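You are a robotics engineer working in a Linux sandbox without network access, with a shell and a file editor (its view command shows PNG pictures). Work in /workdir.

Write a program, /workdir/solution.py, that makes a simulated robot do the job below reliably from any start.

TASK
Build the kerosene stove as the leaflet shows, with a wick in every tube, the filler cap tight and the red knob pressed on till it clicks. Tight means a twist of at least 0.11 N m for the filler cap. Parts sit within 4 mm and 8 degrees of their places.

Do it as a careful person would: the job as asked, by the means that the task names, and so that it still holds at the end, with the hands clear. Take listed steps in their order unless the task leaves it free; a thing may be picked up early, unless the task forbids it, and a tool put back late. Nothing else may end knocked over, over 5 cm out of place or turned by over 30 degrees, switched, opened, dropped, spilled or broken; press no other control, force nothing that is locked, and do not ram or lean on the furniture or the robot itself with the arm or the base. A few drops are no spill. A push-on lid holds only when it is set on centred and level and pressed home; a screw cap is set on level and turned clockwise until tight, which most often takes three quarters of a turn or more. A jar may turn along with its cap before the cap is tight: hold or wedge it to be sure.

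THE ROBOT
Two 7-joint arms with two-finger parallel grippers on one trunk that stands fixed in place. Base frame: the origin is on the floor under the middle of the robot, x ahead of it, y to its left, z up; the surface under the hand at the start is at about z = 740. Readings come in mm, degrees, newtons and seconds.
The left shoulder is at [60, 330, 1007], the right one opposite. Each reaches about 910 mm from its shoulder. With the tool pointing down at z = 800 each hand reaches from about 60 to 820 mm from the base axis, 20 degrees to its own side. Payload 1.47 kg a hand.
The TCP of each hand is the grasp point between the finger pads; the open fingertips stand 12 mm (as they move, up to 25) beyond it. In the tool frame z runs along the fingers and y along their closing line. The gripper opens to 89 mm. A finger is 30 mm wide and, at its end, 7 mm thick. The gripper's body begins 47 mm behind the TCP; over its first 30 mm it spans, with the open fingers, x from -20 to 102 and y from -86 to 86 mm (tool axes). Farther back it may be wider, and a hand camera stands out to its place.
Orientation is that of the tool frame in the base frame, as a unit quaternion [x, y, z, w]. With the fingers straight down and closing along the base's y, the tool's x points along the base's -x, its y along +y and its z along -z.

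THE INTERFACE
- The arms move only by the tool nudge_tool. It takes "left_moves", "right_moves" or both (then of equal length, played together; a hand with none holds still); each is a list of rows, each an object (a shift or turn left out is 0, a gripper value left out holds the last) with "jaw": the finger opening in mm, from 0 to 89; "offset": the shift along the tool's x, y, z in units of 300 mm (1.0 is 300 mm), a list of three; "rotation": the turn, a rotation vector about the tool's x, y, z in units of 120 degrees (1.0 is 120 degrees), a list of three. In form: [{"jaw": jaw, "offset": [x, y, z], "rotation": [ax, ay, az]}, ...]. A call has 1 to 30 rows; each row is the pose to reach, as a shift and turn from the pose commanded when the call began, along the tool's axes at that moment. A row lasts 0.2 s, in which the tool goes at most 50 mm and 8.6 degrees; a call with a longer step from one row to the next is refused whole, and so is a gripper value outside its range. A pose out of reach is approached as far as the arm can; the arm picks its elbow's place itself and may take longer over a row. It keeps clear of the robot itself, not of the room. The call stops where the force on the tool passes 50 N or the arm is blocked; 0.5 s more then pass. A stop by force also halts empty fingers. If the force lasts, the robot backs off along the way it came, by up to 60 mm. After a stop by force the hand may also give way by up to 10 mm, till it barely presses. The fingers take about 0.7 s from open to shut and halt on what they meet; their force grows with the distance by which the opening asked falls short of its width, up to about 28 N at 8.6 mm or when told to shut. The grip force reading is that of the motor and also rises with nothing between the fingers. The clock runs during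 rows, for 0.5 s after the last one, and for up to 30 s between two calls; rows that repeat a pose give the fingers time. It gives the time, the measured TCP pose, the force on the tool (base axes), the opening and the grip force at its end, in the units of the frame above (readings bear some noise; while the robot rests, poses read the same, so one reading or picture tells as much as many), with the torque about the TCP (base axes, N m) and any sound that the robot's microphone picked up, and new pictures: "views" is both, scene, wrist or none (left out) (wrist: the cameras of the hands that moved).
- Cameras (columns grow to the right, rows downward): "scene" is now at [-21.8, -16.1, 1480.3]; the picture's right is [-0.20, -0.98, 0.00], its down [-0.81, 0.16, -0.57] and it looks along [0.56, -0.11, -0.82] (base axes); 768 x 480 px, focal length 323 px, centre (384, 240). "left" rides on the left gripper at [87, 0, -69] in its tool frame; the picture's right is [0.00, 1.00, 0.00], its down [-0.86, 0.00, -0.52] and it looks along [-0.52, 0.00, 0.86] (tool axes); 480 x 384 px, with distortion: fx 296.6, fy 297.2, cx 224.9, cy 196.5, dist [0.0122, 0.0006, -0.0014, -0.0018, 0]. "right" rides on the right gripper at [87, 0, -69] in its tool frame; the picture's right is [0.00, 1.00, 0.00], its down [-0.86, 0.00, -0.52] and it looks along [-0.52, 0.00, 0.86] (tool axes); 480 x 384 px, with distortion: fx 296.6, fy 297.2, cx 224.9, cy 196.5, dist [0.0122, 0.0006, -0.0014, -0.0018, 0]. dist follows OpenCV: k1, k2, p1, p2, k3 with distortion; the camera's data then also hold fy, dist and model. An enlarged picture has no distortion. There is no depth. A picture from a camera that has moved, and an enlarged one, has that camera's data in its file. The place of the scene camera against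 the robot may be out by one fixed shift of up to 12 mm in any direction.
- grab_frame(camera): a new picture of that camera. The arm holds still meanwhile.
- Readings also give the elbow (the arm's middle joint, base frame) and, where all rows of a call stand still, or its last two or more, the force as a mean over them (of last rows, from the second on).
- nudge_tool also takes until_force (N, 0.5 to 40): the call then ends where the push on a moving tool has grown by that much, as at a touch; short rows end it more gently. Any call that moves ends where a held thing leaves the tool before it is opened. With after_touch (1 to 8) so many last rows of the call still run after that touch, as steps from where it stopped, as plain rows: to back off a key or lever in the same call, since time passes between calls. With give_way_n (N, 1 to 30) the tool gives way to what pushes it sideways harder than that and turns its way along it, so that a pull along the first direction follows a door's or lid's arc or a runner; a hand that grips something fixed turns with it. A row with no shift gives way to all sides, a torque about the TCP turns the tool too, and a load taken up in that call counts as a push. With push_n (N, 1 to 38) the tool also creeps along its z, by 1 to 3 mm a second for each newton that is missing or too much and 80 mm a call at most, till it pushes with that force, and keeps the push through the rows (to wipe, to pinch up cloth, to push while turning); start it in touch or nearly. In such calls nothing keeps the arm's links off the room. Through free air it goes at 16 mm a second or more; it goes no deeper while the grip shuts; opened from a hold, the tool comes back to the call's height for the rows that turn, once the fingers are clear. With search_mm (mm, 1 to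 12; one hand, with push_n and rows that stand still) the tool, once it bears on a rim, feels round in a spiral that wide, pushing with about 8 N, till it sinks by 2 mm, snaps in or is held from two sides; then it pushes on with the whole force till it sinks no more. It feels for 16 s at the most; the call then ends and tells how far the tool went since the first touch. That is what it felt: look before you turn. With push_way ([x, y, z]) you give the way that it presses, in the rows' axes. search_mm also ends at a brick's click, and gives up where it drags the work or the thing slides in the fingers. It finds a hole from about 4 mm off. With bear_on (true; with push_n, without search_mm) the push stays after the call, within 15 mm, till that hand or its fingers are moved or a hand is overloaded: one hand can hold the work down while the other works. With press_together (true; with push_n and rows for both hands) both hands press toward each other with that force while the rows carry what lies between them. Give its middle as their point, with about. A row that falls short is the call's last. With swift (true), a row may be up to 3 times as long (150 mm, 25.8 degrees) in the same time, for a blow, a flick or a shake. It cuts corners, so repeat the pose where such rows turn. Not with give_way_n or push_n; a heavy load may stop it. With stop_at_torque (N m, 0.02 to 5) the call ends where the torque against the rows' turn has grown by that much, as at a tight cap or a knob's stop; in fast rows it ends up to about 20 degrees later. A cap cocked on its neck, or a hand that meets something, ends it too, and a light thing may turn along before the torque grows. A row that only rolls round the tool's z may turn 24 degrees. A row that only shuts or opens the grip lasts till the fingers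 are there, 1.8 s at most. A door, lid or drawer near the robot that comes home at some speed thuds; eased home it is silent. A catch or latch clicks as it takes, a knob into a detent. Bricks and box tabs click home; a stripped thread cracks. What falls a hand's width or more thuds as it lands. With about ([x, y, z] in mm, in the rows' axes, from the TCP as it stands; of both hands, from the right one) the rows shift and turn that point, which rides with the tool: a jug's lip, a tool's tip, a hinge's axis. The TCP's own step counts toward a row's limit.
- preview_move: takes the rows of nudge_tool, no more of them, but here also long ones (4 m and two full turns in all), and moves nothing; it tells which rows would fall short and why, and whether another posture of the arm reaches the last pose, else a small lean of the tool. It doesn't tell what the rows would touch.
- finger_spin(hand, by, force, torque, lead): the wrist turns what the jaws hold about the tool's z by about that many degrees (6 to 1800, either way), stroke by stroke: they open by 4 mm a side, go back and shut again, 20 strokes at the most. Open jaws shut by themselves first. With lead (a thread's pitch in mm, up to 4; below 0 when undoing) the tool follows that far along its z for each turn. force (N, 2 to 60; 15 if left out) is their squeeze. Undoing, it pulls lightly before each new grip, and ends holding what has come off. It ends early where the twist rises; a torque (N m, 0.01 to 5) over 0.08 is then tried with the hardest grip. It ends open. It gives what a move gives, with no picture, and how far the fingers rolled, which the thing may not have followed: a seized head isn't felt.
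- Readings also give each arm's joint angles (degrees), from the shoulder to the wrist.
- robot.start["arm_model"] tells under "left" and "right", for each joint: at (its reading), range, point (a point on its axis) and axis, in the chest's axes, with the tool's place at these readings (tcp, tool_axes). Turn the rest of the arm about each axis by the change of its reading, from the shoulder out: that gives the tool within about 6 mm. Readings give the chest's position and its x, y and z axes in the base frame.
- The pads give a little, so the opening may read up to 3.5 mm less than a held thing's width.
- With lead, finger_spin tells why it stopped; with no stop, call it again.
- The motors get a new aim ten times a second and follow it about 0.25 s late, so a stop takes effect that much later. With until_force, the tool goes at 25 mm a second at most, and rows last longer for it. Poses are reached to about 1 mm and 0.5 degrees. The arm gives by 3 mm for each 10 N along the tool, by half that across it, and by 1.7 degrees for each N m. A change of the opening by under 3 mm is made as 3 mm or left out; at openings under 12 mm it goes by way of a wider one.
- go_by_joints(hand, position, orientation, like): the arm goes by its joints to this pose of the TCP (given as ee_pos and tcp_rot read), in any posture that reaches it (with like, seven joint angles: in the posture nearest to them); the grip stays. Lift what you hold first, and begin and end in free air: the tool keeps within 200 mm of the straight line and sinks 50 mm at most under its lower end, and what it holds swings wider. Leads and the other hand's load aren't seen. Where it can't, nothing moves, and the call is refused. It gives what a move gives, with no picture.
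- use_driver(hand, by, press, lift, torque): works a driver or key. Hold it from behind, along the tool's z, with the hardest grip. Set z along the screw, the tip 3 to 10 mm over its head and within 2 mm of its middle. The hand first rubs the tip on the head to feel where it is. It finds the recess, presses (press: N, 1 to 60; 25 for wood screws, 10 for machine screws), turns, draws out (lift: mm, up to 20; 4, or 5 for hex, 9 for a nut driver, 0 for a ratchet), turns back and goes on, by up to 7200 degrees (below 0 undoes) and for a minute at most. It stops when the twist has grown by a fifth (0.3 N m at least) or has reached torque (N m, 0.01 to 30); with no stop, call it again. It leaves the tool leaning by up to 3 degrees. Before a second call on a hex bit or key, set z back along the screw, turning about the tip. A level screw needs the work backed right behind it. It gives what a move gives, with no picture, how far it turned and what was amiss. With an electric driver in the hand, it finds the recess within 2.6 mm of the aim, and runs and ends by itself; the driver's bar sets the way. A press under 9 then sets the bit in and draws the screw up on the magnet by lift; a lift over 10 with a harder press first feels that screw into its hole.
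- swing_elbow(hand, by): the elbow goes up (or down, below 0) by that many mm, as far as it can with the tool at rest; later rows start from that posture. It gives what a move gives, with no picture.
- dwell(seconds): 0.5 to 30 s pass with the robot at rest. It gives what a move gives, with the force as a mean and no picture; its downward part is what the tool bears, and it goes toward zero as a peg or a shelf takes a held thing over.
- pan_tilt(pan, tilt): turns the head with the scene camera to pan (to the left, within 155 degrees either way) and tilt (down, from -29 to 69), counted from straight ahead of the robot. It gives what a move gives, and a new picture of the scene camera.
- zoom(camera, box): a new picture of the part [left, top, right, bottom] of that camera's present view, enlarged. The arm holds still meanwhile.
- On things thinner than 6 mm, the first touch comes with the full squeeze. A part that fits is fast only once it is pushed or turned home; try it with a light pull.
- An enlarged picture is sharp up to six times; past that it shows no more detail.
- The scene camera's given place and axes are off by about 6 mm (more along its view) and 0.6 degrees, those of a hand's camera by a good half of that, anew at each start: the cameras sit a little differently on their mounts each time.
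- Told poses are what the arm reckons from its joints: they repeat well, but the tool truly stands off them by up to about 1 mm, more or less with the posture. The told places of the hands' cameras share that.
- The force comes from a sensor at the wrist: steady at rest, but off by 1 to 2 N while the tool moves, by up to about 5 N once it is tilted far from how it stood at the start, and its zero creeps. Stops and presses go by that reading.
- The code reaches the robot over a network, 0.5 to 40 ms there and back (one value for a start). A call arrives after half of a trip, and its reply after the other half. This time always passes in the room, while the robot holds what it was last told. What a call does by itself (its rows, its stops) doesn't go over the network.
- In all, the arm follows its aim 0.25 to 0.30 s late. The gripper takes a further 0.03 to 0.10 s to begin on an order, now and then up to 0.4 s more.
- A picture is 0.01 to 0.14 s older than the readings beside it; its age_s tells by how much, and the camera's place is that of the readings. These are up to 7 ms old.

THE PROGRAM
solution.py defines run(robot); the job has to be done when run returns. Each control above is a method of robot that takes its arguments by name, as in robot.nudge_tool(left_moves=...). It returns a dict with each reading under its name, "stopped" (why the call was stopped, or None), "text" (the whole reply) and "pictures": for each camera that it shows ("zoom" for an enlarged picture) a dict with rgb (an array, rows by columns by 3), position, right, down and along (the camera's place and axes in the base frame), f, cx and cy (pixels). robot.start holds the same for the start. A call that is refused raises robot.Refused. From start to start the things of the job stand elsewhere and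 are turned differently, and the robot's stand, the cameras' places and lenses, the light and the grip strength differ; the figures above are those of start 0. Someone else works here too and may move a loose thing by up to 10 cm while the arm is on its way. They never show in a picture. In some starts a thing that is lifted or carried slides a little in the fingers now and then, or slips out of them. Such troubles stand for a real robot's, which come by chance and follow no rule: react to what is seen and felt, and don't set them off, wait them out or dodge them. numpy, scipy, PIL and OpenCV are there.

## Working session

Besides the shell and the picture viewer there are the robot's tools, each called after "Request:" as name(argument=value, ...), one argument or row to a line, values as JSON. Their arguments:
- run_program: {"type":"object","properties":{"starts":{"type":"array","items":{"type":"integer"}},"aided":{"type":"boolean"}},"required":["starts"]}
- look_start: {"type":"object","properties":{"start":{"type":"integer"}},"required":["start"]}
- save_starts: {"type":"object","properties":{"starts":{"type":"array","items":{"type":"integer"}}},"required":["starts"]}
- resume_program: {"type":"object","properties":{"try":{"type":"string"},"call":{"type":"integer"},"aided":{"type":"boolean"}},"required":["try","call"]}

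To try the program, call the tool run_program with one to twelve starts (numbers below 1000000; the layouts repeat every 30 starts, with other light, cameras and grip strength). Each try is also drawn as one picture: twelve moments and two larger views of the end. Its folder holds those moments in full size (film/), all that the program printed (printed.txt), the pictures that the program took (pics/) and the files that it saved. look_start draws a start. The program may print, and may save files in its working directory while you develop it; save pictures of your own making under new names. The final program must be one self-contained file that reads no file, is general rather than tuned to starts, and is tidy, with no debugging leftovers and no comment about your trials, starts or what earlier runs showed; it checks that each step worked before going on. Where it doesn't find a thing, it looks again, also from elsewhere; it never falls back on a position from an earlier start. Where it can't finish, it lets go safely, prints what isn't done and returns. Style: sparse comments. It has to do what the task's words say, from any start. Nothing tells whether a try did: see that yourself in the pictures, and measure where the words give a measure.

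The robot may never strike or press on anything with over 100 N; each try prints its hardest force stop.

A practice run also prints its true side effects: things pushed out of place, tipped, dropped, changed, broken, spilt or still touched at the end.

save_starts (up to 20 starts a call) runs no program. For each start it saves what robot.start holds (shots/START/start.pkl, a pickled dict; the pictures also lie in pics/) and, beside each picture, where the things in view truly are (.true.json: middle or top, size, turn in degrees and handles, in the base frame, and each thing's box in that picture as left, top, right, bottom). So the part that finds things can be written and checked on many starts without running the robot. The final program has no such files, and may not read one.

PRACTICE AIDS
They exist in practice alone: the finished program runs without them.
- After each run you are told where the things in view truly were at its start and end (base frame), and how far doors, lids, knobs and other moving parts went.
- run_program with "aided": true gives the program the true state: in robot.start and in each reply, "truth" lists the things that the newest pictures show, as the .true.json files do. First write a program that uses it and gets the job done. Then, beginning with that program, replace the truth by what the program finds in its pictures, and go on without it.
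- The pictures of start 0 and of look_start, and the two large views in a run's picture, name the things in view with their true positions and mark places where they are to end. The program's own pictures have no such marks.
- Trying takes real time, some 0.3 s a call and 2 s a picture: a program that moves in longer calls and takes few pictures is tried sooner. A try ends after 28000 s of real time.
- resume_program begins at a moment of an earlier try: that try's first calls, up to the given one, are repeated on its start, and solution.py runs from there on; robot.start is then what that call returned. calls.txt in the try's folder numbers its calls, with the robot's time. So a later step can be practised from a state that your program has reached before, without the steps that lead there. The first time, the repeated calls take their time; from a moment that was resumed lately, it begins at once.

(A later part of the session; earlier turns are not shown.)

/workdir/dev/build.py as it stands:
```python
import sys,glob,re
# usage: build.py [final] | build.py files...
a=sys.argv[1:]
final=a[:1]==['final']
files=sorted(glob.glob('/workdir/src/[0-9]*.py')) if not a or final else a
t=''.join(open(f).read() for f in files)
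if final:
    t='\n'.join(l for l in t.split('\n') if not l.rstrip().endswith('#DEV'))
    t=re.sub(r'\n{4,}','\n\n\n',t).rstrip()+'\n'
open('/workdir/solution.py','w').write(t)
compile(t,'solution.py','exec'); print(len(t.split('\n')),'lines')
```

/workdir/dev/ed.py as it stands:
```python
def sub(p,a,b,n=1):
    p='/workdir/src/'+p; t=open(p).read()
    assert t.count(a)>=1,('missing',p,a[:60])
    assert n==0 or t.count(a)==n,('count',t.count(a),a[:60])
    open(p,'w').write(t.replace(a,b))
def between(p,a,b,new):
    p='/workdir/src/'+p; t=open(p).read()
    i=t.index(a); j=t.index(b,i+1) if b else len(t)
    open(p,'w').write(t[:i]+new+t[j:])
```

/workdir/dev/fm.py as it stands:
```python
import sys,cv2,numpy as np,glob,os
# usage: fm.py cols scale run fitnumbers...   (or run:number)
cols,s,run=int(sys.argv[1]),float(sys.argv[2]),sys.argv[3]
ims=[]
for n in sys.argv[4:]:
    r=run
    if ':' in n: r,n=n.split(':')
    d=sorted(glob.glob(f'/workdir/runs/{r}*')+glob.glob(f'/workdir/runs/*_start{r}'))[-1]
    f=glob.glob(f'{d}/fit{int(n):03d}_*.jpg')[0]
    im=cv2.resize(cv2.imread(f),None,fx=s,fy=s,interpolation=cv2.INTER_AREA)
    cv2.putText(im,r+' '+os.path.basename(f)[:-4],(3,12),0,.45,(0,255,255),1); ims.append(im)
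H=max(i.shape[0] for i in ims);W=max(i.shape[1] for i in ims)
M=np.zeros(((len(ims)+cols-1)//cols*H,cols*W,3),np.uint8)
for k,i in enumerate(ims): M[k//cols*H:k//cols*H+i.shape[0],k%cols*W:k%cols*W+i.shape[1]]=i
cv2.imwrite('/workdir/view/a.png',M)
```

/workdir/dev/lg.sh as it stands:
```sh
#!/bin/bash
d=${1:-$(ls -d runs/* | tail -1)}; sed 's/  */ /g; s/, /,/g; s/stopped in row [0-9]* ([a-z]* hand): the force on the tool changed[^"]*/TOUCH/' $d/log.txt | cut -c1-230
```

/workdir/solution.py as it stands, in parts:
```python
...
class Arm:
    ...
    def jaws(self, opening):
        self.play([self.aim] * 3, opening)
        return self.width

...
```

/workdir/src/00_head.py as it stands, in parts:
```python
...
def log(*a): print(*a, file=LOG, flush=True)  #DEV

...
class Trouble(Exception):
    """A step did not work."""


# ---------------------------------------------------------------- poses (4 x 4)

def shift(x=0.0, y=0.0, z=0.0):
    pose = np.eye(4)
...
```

```bash
cd /workdir && python3 - <<'EOF'
import sys; sys.path.insert(0,'dev')
from ed import sub
sub('00_head.py','''    """A step did not work."""
''','''    """A step did not work."""


class Hopeless(Exception):
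    """Another go would not help."""
''')
EOF
cat > dev/p_drop.py <<'EOF'


_dice = [None]
_play = Arm.play
_dropped = {}
CHANCE = {'wick': 0.25, 'leg': 0.35, 'red knob': 0.3, 'filler cap': 0.3}
def _faulty(self, poses, jaw=None, **options):
    part = self.load
    if _dice[0] is None:
        _dice[0] = np.random.default_rng(int(self.robot.start['pictures']['scene']['rgb'].sum()) % 100000)
    if part is not None and not options and jaw is None and len(poses) > 3 and not np.allclose(poses[0], poses[-1], atol=0.5):
        if id(part) not in _dropped:
            _dropped[id(part)] = [part, _dice[0].integers(2, 18) if _dice[0].random() < CHANCE.get(part.kind.name, 0.4) and sum(p.kind is part.kind and n == -2 for p, n in _dropped.values()) < min(part.kind.count, 3) else -1]
        k = _dropped[id(part)][1]
        if k >= len(poses):
            _dropped[id(part)][1] -= len(poses)
        elif k >= 0:
            _dropped[id(part)][1] = -2
            rows = self.rows(poses[:k + 2]); width = self.width
            for r in rows[max(k - 1, 0):]: r['jaw'] = max(width + 5, 12)
            self.reply = self.robot.nudge_tool(**{f'{self.name}_moves': rows}); self.aim = self.pose
            log('#### dropped', part.kind.name, (self.pose @ self.hold)[:3, 3])
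            if self.jaws(0) > 1.5: log('#### still held')
            raise Trouble('still held after the drop')
    return _play(self, poses, jaw, **options)
Arm.play = _faulty
EOF
python3 dev/build.py; cp solution.py /tmp/plain.py
```

```text
2134 lines
```

Request:
run_program(
  starts=[124,125,126,127,128,130,132,133],
)

```text
start 124: the program ran to its end; ended at 1011 s after 520 calls; force stops 0; side effects: none; picture: runs/023_start124/film.png
truly, at the start (base frame, mm): stove tank middle [549.0, -61.0, 790.0], turned -91.0 degrees; wick middle [395.0, 355.0, 776.0], turned -90.0 degrees; wick middle [395.0, 315.0, 776.0], turned -90.0 degrees; wick middle [395.0, 275.0, 776.0], turned -90.0 degrees; wick middle [395.0, 235.0, 776.0], turned -90.0 degrees; wick middle [395.0, 195.0, 776.0], turned -90.0 degrees; wick middle [437.0, 355.0, 776.0], turned -90.0 degrees; wick middle [437.0, 315.0, 776.0], turned -90.0 degrees; wick middle [437.0, 275.0, 776.0], turned -90.0 degrees; wick middle [437.0, 235.0, 776.0], turned -90.0 degrees; wick middle [437.0, 195.0, 776.0], turned -90.0 degrees; inner sleeve middle [470.0, -314.0, 791.0], turned 162.0 degrees; outer sleeve middle [421.0, -488.0, 797.0], turned -137.0 degrees; heat shield middle [644.0, -413.0, 806.0], turned 175.0 degrees; flame spreader middle [563.0, -240.0, 762.0], turned -90.0 degrees; stove leg middle [400.0, -230.0, 818.0], turned -90.0 degrees
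truly, at the end (base frame, mm): stove tank middle [549.0, -61.0, 790.0], turned -91.0 degrees; wick middle [506.0, -60.0, 838.0], turned -141.0 degrees; wick middle [514.0, -35.0, 838.0], turned -121.0 degrees; wick middle [537.0, -19.0, 838.0], turned -120.0 degrees; wick middle [564.0, -20.0, 838.0], turned -111.0 degrees; wick middle [586.0, -36.0, 838.0], turned -101.0 degrees; wick middle [513.0, -87.0, 838.0], turned -135.0 degrees; wick middle [535.0, -103.0, 838.0], turned -130.0 degrees; wick middle [562.0, -104.0, 838.0], turned -121.0 degrees; wick middle [584.0, -87.0, 838.0], turned -121.0 degrees; wick middle [593.0, -62.0, 838.0], turned -106.0 degrees; inner sleeve middle [549.0, -61.0, 853.0], turned -169.0 degrees; outer sleeve middle [549.0, -62.0, 853.0], turned -79.0 degrees; heat shield middle [549.0, -61.0, 852.0], turned -145.0 degrees; flame spreader middle [549.0, -62.0, 901.0], turned -71.0 degrees; stove leg middle [500.0, -143.0, 864.0], turned -91.0 degrees
The stove is built.

start 125: the program ran to its end; ended at 1042 s after 526 calls; force stops 0; side effects: none; picture: runs/023_start125/film.png
truly, at the start (base frame, mm): stove tank middle [520.0, -51.0, 790.0], turned -93.0 degrees; wick middle [387.0, 350.0, 776.0], turned -89.0 degrees; wick middle [388.0, 310.0, 776.0], turned -89.0 degrees; wick middle [389.0, 270.0, 776.0], turned -89.0 degrees; wick middle [390.0, 230.0, 776.0], turned -89.0 degrees; wick middle [390.0, 190.0, 776.0], turned -89.0 degrees; wick middle [429.0, 351.0, 776.0], turned -89.0 degrees; wick middle [430.0, 311.0, 776.0], turned -89.0 degrees; wick middle [431.0, 271.0, 776.0], turned -89.0 degrees; wick middle [432.0, 231.0, 776.0], turned -89.0 degrees; wick middle [432.0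, 191.0, 776.0], turned -89.0 degrees; inner sleeve middle [795.0, -73.0, 782.0], turned -179.0 degrees; outer sleeve middle [402.0, -456.0, 797.0], turned 95.0 degrees; heat shield middle [655.0, -431.0, 806.0], turned 6.0 degrees; flame spreader middle [563.0, -240.0, 762.0], turned -90.0 degrees; stove leg middle [400.0, -230.0, 818.0], turned -90.0 degrees
truly, at the end (base frame, mm): stove tank middle [521.0, -51.0, 790.0], turned -93.0 degrees; wick middle [477.0, -49.0, 838.0], turned -131.0 degrees; wick middle [486.0, -24.0, 838.0], turned -122.0 degrees; wick middle [509.0, -8.0, 838.0], turned -121.0 degrees; wick middle [537.0, -10.0, 838.0], turned -106.0 degrees; wick middle [557.0, -27.0, 838.0], turned -101.0 degrees; wick middle [483.0, -75.0, 838.0], turned -137.0 degrees; wick middle [505.0, -93.0, 838.0], turned -131.0 degrees; wick middle [532.0, -94.0, 838.0], turned -122.0 degrees; wick middle [555.0, -79.0, 838.0], turned -112.0 degrees; wick middle [565.0, -53.0, 838.0], turned -107.0 degrees; inner sleeve middle [521.0, -50.0, 853.0], turned 177.0 degrees; outer sleeve middle [520.0, -51.0, 853.0], turned 142.0 degrees; heat shield middle [521.0, -51.0, 852.0], turned 49.0 degrees; flame spreader middle [521.0, -51.0, 901.0], turned -68.0 degrees; stove leg middle [469.0, -131.0, 864.0], turned -88.0 degrees
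The stove is built.

start 126: the program ran to its end; ended at 1889 s after 846 calls; force stops 0; side effects: none; picture: runs/023_start126/film.png
truly, at the start (base frame, mm): stove tank middle [473.0, -38.0, 790.0], turned 83.0 degrees; wick middle [295.0, 355.0, 776.0], turned -90.0 degrees; wick middle [295.0, 315.0, 776.0], turned -90.0 degrees; wick middle [295.0, 275.0, 776.0], turned -90.0 degrees; wick middle [295.0, 235.0, 776.0], turned -90.0 degrees; wick middle [295.0, 195.0, 776.0], turned -90.0 degrees; wick middle [337.0, 355.0, 776.0], turned -90.0 degrees; wick middle [337.0, 315.0, 776.0], turned -90.0 degrees; wick middle [337.0, 275.0, 776.0], turned -90.0 degrees; wick middle [337.0, 235.0, 776.0], turned -90.0 degrees; wick middle [337.0, 195.0, 776.0], turned -90.0 degrees; inner sleeve middle [670.0, -224.0, 782.0], turned -69.0 degrees; outer sleeve middle [305.0, -404.0, 799.0], turned 28.0 degrees; heat shield middle [544.0, -420.0, 806.0], turned 148.0 degrees; flame spreader middle [463.0, -240.0, 762.0], turned -90.0 degrees; stove leg middle [300.0, -230.0, 818.0], turned -90.0 degrees
truly, at the end (base frame, mm): stove tank middle [473.0, -36.0, 790.0], turned 83.0 degrees; wick middle [434.0, -58.0, 838.0], turned -17.0 degrees; wick middle [455.0, -76.0, 838.0], turned -137.0 degrees; wick middle [421.0, 18.0, 802.0], turned 134.0 degrees; wick middle [491.0, 4.0, 838.0], turned -108.0 degrees; wick middle [511.0, -15.0, 838.0], turned -97.0 degrees; wick middle [441.0, -6.0, 838.0], turned -136.0 degrees; wick middle [465.0, 8.0, 838.0], turned -127.0 degrees; wick middle [481.0, -80.0, 838.0], turned -130.0 degrees; wick middle [506.0, -66.0, 838.0], turned -112.0 degrees; wick middle [517.0, -42.0, 838.0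], turned -102.0 degrees; inner sleeve middle [670.0, -224.0, 782.0], turned -69.0 degrees; outer sleeve middle [305.0, -404.0, 799.0], turned 28.0 degrees; heat shield middle [544.0, -420.0, 806.0], turned 148.0 degrees; flame spreader middle [463.0, -240.0, 762.0], turned -90.0 degrees; stove leg middle [300.0, -230.0, 818.0], turned -90.0 degrees
Trying again: the wick does not sit in its place.
Trying again: no hand can bring the wick to its place.
Trying again: no hand can bring the wick to its place.
Trying again: no hand can bring the wick to its place.
Trying again: no hand can bring the wick to its place.
Trying again: no hand can bring the wick to its place.
Trying again: no hand can bring the wick to its place.
Trying again: no hand can bring the wick to its place.
Stopping: it failed again and again.
Not done: 1 x wick, 1 x inner sleeve, 1 x flame spreader, 1 x outer sleeve, 1 x heat shield, 3 x leg, 1 x pot ring.

start 127: the program ran to its end; ended at 1037 s after 534 calls; force stops 0; side effects: none; picture: runs/023_start127/film.png
truly, at the start (base frame, mm): stove tank middle [499.0, 51.0, 790.0], turned 7.0 degrees; wick middle [281.0, 459.0, 776.0], turned -90.0 degrees; wick middle [281.0, 419.0, 776.0], turned -90.0 degrees; wick middle [281.0, 379.0, 776.0], turned -90.0 degrees; wick middle [281.0, 339.0, 776.0], turned -90.0 degrees; wick middle [281.0, 299.0, 776.0], turned -90.0 degrees; wick middle [323.0, 459.0, 776.0], turned -90.0 degrees; wick middle [323.0, 419.0, 776.0], turned -90.0 degrees; wick middle [323.0, 379.0, 776.0], turned -90.0 degrees; wick middle [323.0, 339.0, 776.0], turned -90.0 degrees; wick middle [323.0, 299.0, 776.0], turned -90.0 degrees; inner sleeve middle [560.0, -140.0, 791.0], turned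 -90.0 degrees; outer sleeve middle [301.0, -226.0, 799.0], turned 111.0 degrees; heat shield middle [537.0, -300.0, 806.0], turned -54.0 degrees; flame spreader middle [463.0, -140.0, 762.0], turned -90.0 degrees; stove leg middle [300.0, -130.0, 818.0], turned -90.0 degrees
truly, at the end (base frame, mm): stove tank middle [499.0, 51.0, 790.0], turned 7.0 degrees; wick middle [521.0, 89.0, 838.0], turned -118.0 degrees; wick middle [530.0, 19.0, 838.0], turned -63.0 degrees; wick middle [459.0, 33.0, 838.0], turned -153.0 degrees; wick middle [477.0, 13.0, 838.0], turned -143.0 degrees; wick middle [505.0, 7.0, 838.0], turned -138.0 degrees; wick middle [539.0, 70.0, 838.0], turned -123.0 degrees; wick middle [543.0, 43.0, 838.0], turned -113.0 degrees; inner sleeve middle [498.0, 51.0, 853.0], turned -68.0 degrees; outer sleeve middle [499.0, 52.0, 853.0], turned 138.0 degrees; heat shield middle [500.0, 51.0, 852.0], turned -17.0 degrees; flame spreader middle [498.0, 52.0, 901.0], turned -72.0 degrees; stove leg middle [423.0, -6.0, 864.0], turned -83.0 degrees; stove leg middle [487.0, 146.0, 864.0], turned -72.0 degrees; stove leg middle [587.0, 14.0, 864.0], turned -92.0 degrees; pot ring middle [498.0, 51.0, 933.0], turned 127.0 degrees
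The stove is built.

start 128: the program ran to its end; ended at 1117 s after 613 calls; force stops 0; side effects: none; picture: runs/023_start128/film.png
truly, at the start (base frame, mm): stove tank middle [516.0, 54.0, 790.0], turned 178.0 degrees; wick middle [328.0, 432.0, 776.0], turned -87.0 degrees; wick middle [331.0, 392.0, 776.0], turned -87.0 degrees; wick middle [333.0, 352.0, 776.0], turned -87.0 degrees; wick middle [335.0, 312.0, 776.0], turned -87.0 degrees; wick middle [337.0, 272.0, 776.0], turned -87.0 degrees; wick middle [370.0, 435.0, 776.0], turned -87.0 degrees; wick middle [373.0, 395.0, 776.0], turned -87.0 degrees; wick middle [375.0, 355.0, 776.0], turned -87.0 degrees; wick middle [377.0, 315.0, 776.0], turned -87.0 degrees; wick middle [379.0, 275.0, 776.0], turned -87.0 degrees; inner sleeve middle [667.0, -133.0, 789.0], turned -111.0 degrees; outer sleeve middle [359.0, -364.0, 797.0], turned 177.0 degrees; heat shield middle [668.0, -312.0, 804.0], turned 74.0 degrees; flame spreader middle [517.0, -142.0, 762.0], turned -88.0 degrees; stove leg middle [353.0, -137.0, 818.0], turned -88.0 degrees
truly, at the end (base frame, mm): stove tank middle [515.0, 54.0, 790.0], turned 177.0 degrees; wick middle [540.0, 17.0, 838.0], turned -114.0 degrees; wick middle [474.0, 69.0, 838.0], turned -142.0 degrees; wick middle [491.0, 90.0, 838.0], turned -129.0 degrees; wick middle [517.0, 99.0, 838.0], turned -119.0 degrees; wick middle [543.0, 88.0, 838.0], turned -109.0 degrees; wick middle [558.0, 65.0, 838.0], turned -106.0 degrees; inner sleeve middle [515.0, 55.0, 853.0], turned -89.0 degrees; outer sleeve middle [515.0, 55.0, 853.0], turned -136.0 degrees; heat shield middle [514.0, 54.0, 852.0], turned 110.0 degrees; flame spreader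 middle [515.0, 55.0, 901.0], turned -71.0 degrees; stove leg middle [435.0, 105.0, 864.0], turned -72.0 degrees; stove leg middle [511.0, -41.0, 864.0], turned -90.0 degrees; stove leg middle [600.0, 98.0, 864.0], turned -72.0 degrees; pot ring middle [515.0, 53.0, 933.0], turned 57.0 degrees; filler cap middle [432.0, 11.0, 810.0], turned 158.0 degrees
Trying again: the pot ring slipped out of the fingers.
The stove is built.

start 130: the program ran to its end; ended at 2535 s after 1129 calls; force stops 0; side effects: none; picture: runs/023_start130/film.png
truly, at the start (base frame, mm): stove tank middle [436.0, -30.0, 790.0], turned -5.0 degrees; wick middle [312.0, 347.0, 776.0], turned -86.0 degrees; wick middle [315.0, 307.0, 776.0], turned -86.0 degrees; wick middle [318.0, 267.0, 776.0], turned -86.0 degrees; wick middle [321.0, 227.0, 776.0], turned -86.0 degrees; wick middle [323.0, 187.0, 776.0], turned -86.0 degrees; wick middle [354.0, 350.0, 776.0], turned -86.0 degrees; wick middle [357.0, 310.0, 776.0], turned -86.0 degrees; wick middle [360.0, 270.0, 776.0], turned -86.0 degrees; wick middle [362.0, 230.0, 776.0], turned -86.0 degrees; wick middle [365.0, 190.0, 776.0], turned -86.0 degrees; inner sleeve middle [690.0, -131.0, 782.0], turned 10.0 degrees; outer sleeve middle [308.0, -347.0, 799.0], turned -54.0 degrees; heat shield middle [532.0, -486.0, 805.0], turned -61.0 degrees; flame spreader middle [463.0, -240.0, 762.0], turned -90.0 degrees; stove leg middle [300.0, -230.0, 818.0], turned -90.0 degrees
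truly, at the end (base frame, mm): stove tank middle [437.0, -29.0, 790.0], turned -4.0 degrees; wick middle [395.0, -12.0, 838.0], turned -140.0 degrees; wick middle [358.0, 131.0, 776.0], turned -123.0 degrees; wick middle [433.0, -73.0, 838.0], turned -120.0 degrees; wick middle [460.0, -66.0, 838.0], turned -110.0 degrees; wick middle [477.0, -46.0, 838.0], turned -100.0 degrees; wick middle [408.0, -62.0, 838.0], turned -141.0 degrees; wick middle [414.0, 9.0, 838.0], turned -125.0 degrees; wick middle [440.0, 15.0, 838.0], turned -115.0 degrees; wick middle [465.0, 5.0, 838.0], turned -105.0 degrees; wick middle [479.0, -18.0, 838.0], turned -110.0 degrees; inner sleeve middle [690.0, -131.0, 782.0], turned 10.0 degrees; outer sleeve middle [308.0, -347.0, 799.0], turned -54.0 degrees; heat shield middle [532.0, -486.0, 805.0], turned -61.0 degrees; flame spreader middle [463.0, -240.0, 762.0], turned -90.0 degrees; stove leg middle [300.0, -230.0, 818.0], turned -90.0 degrees
Trying again: the wick slipped out of the fingers.
Trying again: the wick slipped out of the fingers.
Trying again: no wick is to be seen.
Trying again: no wick is to be seen.
Stopping: the wick is nowhere to be seen.
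Not done: 1 x wick, 1 x inner sleeve, 1 x flame spreader, 1 x outer sleeve, 1 x heat shield, 3 x leg, 1 x pot ring.

start 132: the program ran to its end; ended at 1405 s after 767 calls; force stops 0; side effects: none; picture: runs/023_start132/film.png
truly, at the start (base frame, mm): stove tank middle [615.0, 10.0, 790.0], turned -90.0 degrees; wick middle [463.0, 399.0, 776.0], turned -88.0 degrees; wick middle [465.0, 359.0, 776.0], turned -88.0 degrees; wick middle [466.0, 319.0, 776.0], turned -88.0 degrees; wick middle [468.0, 279.0, 776.0], turned -88.0 degrees; wick middle [470.0, 239.0, 776.0], turned -88.0 degrees; wick middle [505.0, 401.0, 776.0], turned -88.0 degrees; wick middle [507.0, 361.0, 776.0], turned -88.0 degrees; wick middle [508.0, 321.0, 776.0], turned -88.0 degrees; wick middle [510.0, 281.0, 776.0], turned -88.0 degrees; wick middle [512.0, 241.0, 776.0], turned -88.0 degrees; inner sleeve middle [739.0, -184.0, 791.0], turned -17.0 degrees; outer sleeve middle [428.0, -278.0, 799.0], turned 105.0 degrees; heat shield middle [767.0, -341.0, 804.0], turned 61.0 degrees; flame spreader middle [604.0, -193.0, 762.0], turned -89.0 degrees; stove leg middle [441.0, -186.0, 818.0], turned -89.0 degrees
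truly, at the end (base frame, mm): stove tank middle [615.0, 10.0, 790.0], turned -90.0 degrees; wick middle [571.0, 10.0, 838.0], turned -128.0 degrees; wick middle [579.0, 36.0, 838.0], turned -118.0 degrees; wick middle [601.0, 52.0, 838.0], turned -118.0 degrees; wick middle [628.0, 52.0, 838.0], turned -110.0 degrees; wick middle [651.0, 35.0, 838.0], turned -102.0 degrees; wick middle [579.0, -17.0, 838.0], turned -128.0 degrees; wick middle [600.0, -32.0, 838.0], turned -128.0 degrees; wick middle [627.0, -32.0, 838.0], turned -117.0 degrees; wick middle [650.0, -16.0, 838.0], turned -118.0 degrees; wick middle [658.0, 9.0, 838.0], turned -103.0 degrees; inner sleeve middle [614.0, 10.0, 853.0], turned 1.0 degrees; outer sleeve middle [614.0, 10.0, 853.0], turned 131.0 degrees; heat shield middle [614.0, 9.0, 852.0], turned 107.0 degrees; flame spreader middle [614.0, 10.0, 901.0], turned -69.0 degrees; stove leg middle [567.0, -72.0, 864.0], turned -91.0 degrees
Trying again: the wick is not where it was.
Trying again: the wick is not where it was.
Trying again: the wick is not where it was.
Trying again: the heat shield slipped out of the fingers.
The stove is built.

start 133: the program ran to its end; ended at 1061 s after 542 calls; force stops 0; side effects: none; picture: runs/023_start133/film.png
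truly, at the start (base frame, mm): stove tank middle [520.0, 13.0, 790.0], turned -82.0 degrees; wick middle [345.0, 405.0, 776.0], turned -90.0 degrees; wick middle [345.0, 365.0, 776.0], turned -90.0 degrees; wick middle [345.0, 325.0, 776.0], turned -90.0 degrees; wick middle [345.0, 285.0, 776.0], turned -90.0 degrees; wick middle [345.0, 245.0, 776.0], turned -90.0 degrees; wick middle [387.0, 405.0, 776.0], turned -90.0 degrees; wick middle [387.0, 365.0, 776.0], turned -90.0 degrees; wick middle [387.0, 325.0, 776.0], turned -90.0 degrees; wick middle [387.0, 285.0, 776.0], turned -90.0 degrees; wick middle [387.0, 245.0, 776.0], turned -90.0 degrees; inner sleeve middle [371.0, -415.0, 791.0], turned 61.0 degrees; outer sleeve middle [349.0, -277.0, 799.0], turned 159.0 degrees; heat shield middle [616.0, -411.0, 804.0], turned 45.0 degrees; flame spreader middle [513.0, -190.0, 762.0], turned -90.0 degrees; stove leg middle [350.0, -180.0, 818.0], turned -90.0 degrees
truly, at the end (base frame, mm): stove tank middle [578.0, -16.0, 790.0], turned -82.0 degrees; wick middle [534.0, -23.0, 838.0], turned -142.0 degrees; wick middle [546.0, -47.0, 838.0], turned -137.0 degrees; wick middle [570.0, -60.0, 838.0], turned -121.0 degrees; wick middle [598.0, -56.0, 838.0], turned -117.0 degrees; wick middle [617.0, -37.0, 838.0], turned -106.0 degrees; wick middle [539.0, 3.0, 838.0], turned -137.0 degrees; wick middle [558.0, 23.0, 838.0], turned -127.0 degrees; wick middle [585.0, 27.0, 838.0], turned -122.0 degrees; wick middle [609.0, 14.0, 838.0], turned -111.0 degrees; wick middle [621.0, -10.0, 838.0], turned -107.0 degrees; inner sleeve middle [579.0, -16.0, 853.0], turned 109.0 degrees; outer sleeve middle [579.0, -16.0, 853.0], turned -161.0 degrees; heat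 shield middle [577.0, -16.0, 852.0], turned 82.0 degrees; flame spreader middle [580.0, -16.0, 901.0], turned -77.0 degrees; stove leg middle [519.0, 58.0, 864.0], turned -72.0 degrees
Trying again: the tank is not where it was.
The stove is built.
```

```bash
cd /workdir; dev/lg.sh runs/023_start126 | grep -v 'elbow\|untwist\|settle\|tank q' | grep -m1 -B42 TROUBLE | cut -c1-200 | sed 's/ q \[[^]]*\]//'
```

```text
 play17 t 504.4 l [297.9,275.8,849.9] y30 l11 F [0.4,-0.2,-0.5] Tz 0.02 w 25.6 b54 e [-0.2 -1.1 -0.6] 
 fit55 refit q 0.81 [('l',88,0.8),('s',42,0.79)] at [295.05 275.82 749.04] d [-0.91 0.36 -0.29] rot [-0.1 0.4 -0. ] lean 0.0 sd [0.46 0.42 0.19 0.09 0.1 ]
 play3 t 506.0 l [297.9,276.9,848.9] y30 l11 F [-0.1,0.2,-0.2] Tz 0.03 w 25.6 b54 e [ 0.1 -0.5 -1.3] 
 play10 t 508.5 l [297.9,276.5,810.7] y30 l12 F [-0.1,-0.2,-0.1] Tz 0.02 w 25.6 b44 e [ 0.1 -0.9 -1.1] 
 play3 t 510.1 l [298.0,276.5,810.8] y30 l12 F [-0.1,-0.3,0.1] Tz 0.02 w 10.0 b44 e [ 0.2 -0.9 -1. ] 
 play5 t 511.6 l [297.5,276.6,851.1] y30 l12 F [-0.2,-0.1,-0.7] Tz 0.02 w 10.0 b54 e [-0.3 -0.8 -1.1] 
spin cost 2.4 rise 0.0 spin 335
 travel left at 919 2 2 to [468.6 7.15 918.77]
 play22 t 517.2 l [469.1,6.3,918.2] y-3 l11 F [0.3,0.4,-0.5] Tz 0.04 w 10.0 b71 e [ 0.5 -0.8 -0.6] 
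 slides [(0.42,np.float64(0.41)),(0.48,np.float64(0.41)),(0.43,np.float64(0.34)),(0.21,np.float64(0.13)),(0.45,np.float64(0.39))]
 fit58 held q 0.48 [('l',107,0.39),('s',49,0.76)] at [471.55 6.91 850.09] d [ 5.07 0.4 -5.31] rot [-0.2 -0.6 -0. ] lean 1.1 sd [0.75 0.18 0.91 0.22 0.51]
 play5 t 520.1 l [463.3,6.6,923.6] y-2 l12 F [0.1,0.4,-0.2] Tz 0.03 w 10.0 b72 e [-0.1 -0.7 -0.5] 
 slides [(0.41,np.float64(0.41)),(0.44,np.float64(0.38)),(0.31,np.float64(0.23)),(0.39,np.float64(0.33)),(0.51,np.float64(0.46))]
 fit61 held q 0.51 [('l',109,0.46),('s',46,0.75)] at [467.97 7.11 851.98] d [ 3.18 -0.17 -3.49] rot [-0.9 -0.5 0. ] lean 1.2 sd [1.26 0.14 1.57 0.17 0.64]
 play5 t 523.0 l [461.1,5.8,927.2] y-2 l13 F [0.0,0.4,-0.6] Tz 0.04 w 10.0 b74 e [ 0.2 -0.7 -0.5] 
 slides [(0.53,np.float64(0.52)),(0.5,np.float64(0.45)),(0.37,np.float64(0.3)),(0.39,np.float64(0.32)),(0.51,np.float64(0.47))]
 fit64 held q 0.53 [('l',117,0.47),('s',49,0.76)] at [465.12 7.13 855.29] d [ 0.06 -0.21 -0.26] rot [-0.1 0. -0. ] lean 0.3 sd [0.76 0.14 0.97 0.15 0.5 ]
 play5 t 526.0 l [461.1,5.9,927.3] y-2 l13 F [0.0,0.3,-0.8] Tz 0.03 w 10.0 b74 e [ 0.3 -0.6 -0.6] 
spin cost 2.3 rise 0.0 spin 0
 travel left at 928 2 2 to [460.79 6.47 927.91]
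 play5 t 528.1 l [461.1,5.9,927.3] y-2 l13 F [0.1,0.4,-0.6] Tz 0.04 w 10.0 b74 e [ 0.3 -0.6 -0.6] 
 slides [(0.52,np.float64(0.52)),(0.5,np.float64(0.44)),(0.38,np.float64(0.32)),(0.4,np.float64(0.34)),(0.5,np.float64(0.44))]
 fit67 held q 0.52 [('l',118,0.46),('s',47,0.77)] at [465.22 7.14 855.29] d [ 0.1 -0.09 -0.1 ] rot [ 0. -0.1 -0. ] lean 0.4 sd [0.76 0.14 0.97 0.15 0.55]
 play5 t 531.2 l [461.1,5.9,927.3] y-2 l13 F [0.0,0.4,-0.7] Tz 0.04 w 10.0 b74 e [ 0.2 -0.7 -0.7] 
 play5 t 532.8 l [461.1,5.8,916.2] y-2 l13 F [-0.1,0.2,-0.6] Tz 0.03 w 10.0 b72 e [ 0.2 -0.8 -0.8] 
 play9 t 535.1 l [461.1,5.9,908.8] y-2 l13 F [0.3,0.3,-0.4] Tz 0.04 w 10.0 b71 e [ 0.2 -0.7 -0.2] 
 play11 t 536.5 l [461.4,5.6,902.9] y-2 l13 F [0.1,0.1,-0.2] Tz 0.04 w 10.0 b70 e [ 0.5 -1. 20.9] ["TOUCH"]
lowered to 19.9 peck 0 off [ 0.54 -0.95]
 play3 t 537.8 l [461.4,6.0,902.8] y-2 l13 F [0.2,0.2,-0.5] Tz 0.03 w 16.8 b71 e [ 0. 0.4 -0.1] 
 play6 t 539.5 l [461.4,6.3,932.7] y-2 l13 F [0.1,0.4,-0.9] Tz 0.02 w 16.8 b75 e [0.1 0.6 0.5] 
 near 0.04 far 0.20
 fit70 seated q 0.20 [('l',25,0.39),('s',24,0.33)] at [463.23 7.33 794.76] d [ -1.67 -0.65 -16.24] rot [ 0.7 -2.9 0. ] lean 2.9 sd [1.12 1.07 1.41 1.17 1.24]
 travel left at 1121 2 2 to [ 378.72 -34.82 1120.53]
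 play15 t 544.4 l [378.8,-34.9,1120.5] y26 l0 F [0.4,0.0,-0.5] Tz 0.03 w 16.8 b89 e [ 0.1 -0.1 -0. ] 
 travel left at 1142 2 2 to [ 491.42 -20.15 1141.96]
 play22 t 549.5 l [491.4,-20.6,1141.8] y136 l0 F [0.1,0.1,-0.6] Tz 0.02 w 16.8 b81 e [-0. -0.5 -0.2] 
 travel left at 1142 2 2 to [ 498.76 92.56 1120.53]
 play22 t 554.7 l [498.2,92.0,1121.4] y-114 l0 F [0.2,-0.2,-0.5] Tz 0.03 w 16.8 b90 e [-0.6 -0.6 0.9] 
 travel left at 1150 2 2 to [ 330. 370. 1150.]
 play15 t 558.3 l [329.8,369.3,1151.1] y-90 l0 F [-0.2,0.0,-0.5] Tz 0.02 w 16.8 b82 e [-0.2 -0.7 1.1] 
 near 0.06 far 0.14
 fit71 seated q 0.14 [('l',29,0.47),('l',35,0.39),('l',30,0.36),('s',23,0.32)] at [464.69 7.99 789.98] d [ -0.21 0. -21.02] rot [0. 0. 0.] lean 0.1 sd [1. 0.93 1.14 1. 1.12]
TROUBLE the wick does not sit in its place
```

```bash
cd /workdir && dev/lg.sh runs/023_start130 | grep -v 'elbow\|untwist\|settle\|tank q' | grep -B5 "TROUBLE.*slipped" | cut -c1-200 | sed 's/ q \[[^]]*\]//'; dev/lg.sh runs/023_start130 | awk '/TROUBLE/{p=1} p' | grep "====\|examined\|^wick\|TROUBLE\|  wick\|^ wick" | cut -c1-200 | head -40
```

```text
 play3 t 340.4 l [367.2,190.5,809.3] y140 l0 F [-0.2,-0.2,0.1] Tz 0.0 w 9.9 b32 e [ 0.3 -0.5 -0. ] 
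 play5 t 342.0 l [366.5,190.7,849.4] y140 l0 F [0.0,-0.3,0.0] Tz -0.01 w 9.9 b41 e [-0.1 -0.3 -0.3] 
spin cost 0.0 rise 0.0 spin 80
 travel left at 916 2 2 to [481.12 -17.01 916.07]
 play19 t 345.1 l [416.3,101.7,916.7] y132 l0 F [-0.2,-0.3,0.4] Tz -0.01 w 0.0 b53 e [-64.8 118.7 0.6] ['heard: thud','stopped in row 11 (left hand): the held thing left the
TROUBLE the wick slipped out of the fingers
--
 play3 t 867.7 l [319.2,311.9,808.7] y-150 l0 F [-0.1,-0.7,0.2] Tz -0.02 w 9.9 b34 e [ 0.1 0.9 -0.4] 
 play5 t 869.3 l [319.3,311.5,849.1] y-150 l0 F [-0.4,-0.9,-0.5] Tz -0.03 w 9.9 b45 e [ 0.2 0.5 -0.4] 
spin cost 0.0 rise 0.0 spin 50
 travel left at 956 2 2 to [408.55 -60.94 916.07]
 play30 t 874.5 l [372.5,89.3,956.5] y176 l0 F [-0.3,-0.6,0.0] Tz -0.03 w 0.0 b61 e [-36. 150.2 40.4] ['heard: thud','stopped in row 18 (left hand): the held thing left the to
TROUBLE the wick slipped out of the fingers
TROUBLE the wick slipped out of the fingers
==== wick go 1 t 345 cpu 66
wick [(0.56,-0.06),(0.55,0.1),(0.55,0.1),(0.54,0.1),(0.54,0.1),(0.52,-0.08),(0.52,0.1),(0.51,-0.08),(0.5,-0.07),(0.5,-0.05),(0.49,0.1),(0.49,-0.05),(0.49,-0.05),(0.48,-0.04),(0.48,-0.13)]
wick [(0.57,0.27),(0.56,0.0),(0.55,-0.05),(0.54,0.35),(0.54,0.38),(0.53,0.0),(0.53,0.31),(0.53,0.09),(0.5,0.51),(0.48,0.07),(0.48,0.36),(0.48,0.27),(0.48,0.4),(0.47,0.29),(0.47,-0.04)]
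 examined wick q 0.34 [727.41 348.43 750.69]
wick [(0.57,0.29),(0.56,0.0),(0.55,-0.04),(0.54,0.35),(0.54,0.38),(0.53,0.0),(0.53,0.15),(0.53,0.07),(0.48,0.16),(0.48,0.35),(0.48,0.7)]
 examined wick q 0.19 [409.72 153.71 763.41]
wick [(0.57,0.27),(0.56,0.0),(0.55,-0.0),(0.54,0.35),(0.54,0.43),(0.53,0.0),(0.53,0.14),(0.53,0.06),(0.48,0.16),(0.48,0.35),(0.48,0.28),(0.47,0.29),(0.47,-0.32),(0.47,0.51),(0.47,0.33)]
 examined wick q 0.26 [510.24 401.98 763.3 ]
wick [(0.41,0.19),(0.4,0.1),(0.36,0.1),(0.36,0.04),(0.36,0.11),(0.36,-0.02),(0.36,-0.01),(0.36,0.1),(0.36,0.02),(0.36,-0.01),(0.36,-0.01),(0.36,0.0),(0.36,0.1),(0.36,0.01),(0.35,0.05)]
wick [(0.59,0.08),(0.49,0.36),(0.44,0.54),(0.42,0.21),(0.41,0.36),(0.4,0.58),(0.4,0.3),(0.39,0.31),(0.39,0.41),(0.38,0.43),(0.38,0.16),(0.38,0.51),(0.37,0.46),(0.37,0.46),(0.37,0.12)]
 examined wick q 0.08 [707.21 610.11 772.86]
wick [(0.59,0.08),(0.42,0.21),(0.41,0.34),(0.4,0.28),(0.39,0.31),(0.39,0.35),(0.38,0.36),(0.38,0.2),(0.38,0.42),(0.37,0.12),(0.36,0.14),(0.36,0.71)]
 examined wick q 0.78 [393.96 142.79 776.56]
 wick [393.96 142.79 776.56] lean 0.1 axis [-0. 0. 1.]
==== wick go 0 t 648 cpu 128
==== wick go 0 t 682 cpu 134
==== wick go 0 t 716 cpu 140
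==== wick go 0 t 750 cpu 146
==== wick go 0 t 788 cpu 154
==== wick go 0 t 822 cpu 160
==== wick go 0 t 855 cpu 166
TROUBLE the wick slipped out of the fingers
==== wick go 1 t 874 cpu 169
wick [(0.56,0.1),(0.52,-0.01),(0.49,0.1),(0.49,-0.03),(0.47,-0.01),(0.45,-0.08),(0.42,0.04),(0.41,0.12),(0.41,-0.07),(0.39,0.04),(0.39,0.09),(0.38,0.08),(0.38,0.02),(0.37,-0.03),(0.37,-0.07)]
wick [(0.73,0.18),(0.72,0.1),(0.69,0.0),(0.69,0.16),(0.66,0.21),(0.66,-0.01),(0.65,0.16),(0.64,0.0),(0.59,0.18),(0.59,0.02),(0.56,-0.08),(0.56,-0.06),(0.53,-0.07),(0.5,-0.11),(0.5,0.37)]
 examined wick q 0.18 [647.72 23.18 770.92]
wick [(0.69,0.33),(0.69,0.08),(0.66,0.06),(0.66,0.27),(0.65,0.21),(0.59,0.18),(0.59,0.03),(0.56,0.0),(0.56,-0.06),(0.53,0.13),(0.5,0.17),(0.49,0.38),(0.49,0.38),(0.49,0.1),(0.49,0.48)]
 examined wick q 0.19 [457.5 -63.79 870.56]
wick [(0.66,0.1),(0.66,0.08),(0.59,0.18),(0.59,0.03),(0.56,-0.05),(0.53,0.16),(0.5,0.13),(0.49,0.32),(0.49,0.13),(0.49,0.59),(0.49,0.03),(0.48,-0.01),(0.48,0.01),(0.48,0.45),(0.48,0.45)]
 examined wick q 0.08 [563.67 24.41 918.69]
wick [(0.37,0.12),(0.37,0.08),(0.37,0.1),(0.37,0.15),(0.37,0.13),(0.37,0.1),(0.37,0.08),(0.36,0.01),(0.36,0.01),(0.36,0.0),(0.36,0.05),(0.36,-0.0),(0.36,0.01),(0.36,0.05),(0.36,0.01)]
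wick [(0.66,0.03),(0.46,-0.2),(0.46,0.57),(0.46,0.37),(0.46,0.18),(0.44,0.05),(0.44,0.1),(0.43,0.48),(0.42,0.41),(0.42,0.56),(0.4,0.01),(0.4,0.46),(0.4,0.08),(0.39,0.42),(0.39,0.53)]
 examined wick q 0.08 [733.59 632.31 743.86]
wick [(0.66,0.04),(0.46,0.2),(0.44,-0.0),(0.44,0.08),(0.43,0.43),(0.42,0.35),(0.42,0.52),(0.4,-0.0),(0.4,0.36),(0.4,0.08),(0.39,0.42),(0.39,0.41),(0.39,0.37),(0.39,0.48),(0.39,0.47)]
 examined wick q 0.08 [707.74 609.98 764.92]
wick [(0.66,0.04),(0.43,0.44),(0.42,0.35),(0.4,0.37),(0.4,0.07),(0.39,0.42),(0.39,0.41),(0.39,0.47),(0.38,0.46),(0.38,0.03),(0.38,0.46),(0.38,0.14),(0.37,0.48),(0.37,0.2),(0.37,0.36)]
 examined wick q 0.40 [708.62 209.79 752.06]
wick [(0.37,0.07),(0.37,0.04),(0.37,0.0),(0.37,0.08),(0.37,0.1),(0.37,-0.0),(0.37,0.03),(0.37,0.03),(0.37,0.0),(0.37,0.0),(0.37,0.03),(0.36,0.01),(0.36,-0.02),(0.36,0.0),(0.36,0.01)]
wick [(0.7,0.17),(0.46,0.38),(0.46,0.45),(0.45,0.23),(0.44,0.42),(0.42,0.12),(0.42,0.1),(0.42,0.45),(0.42,0.53),(0.42,0.05),(0.42,0.49),(0.41,-0.01),(0.41,0.16),(0.41,0.1),(0.4,0.38)]
```

```bash
cd /workdir && python3 dev/fm.py 2 1.0 023_start126 58 61 64 70
```

```text
(no output)
```

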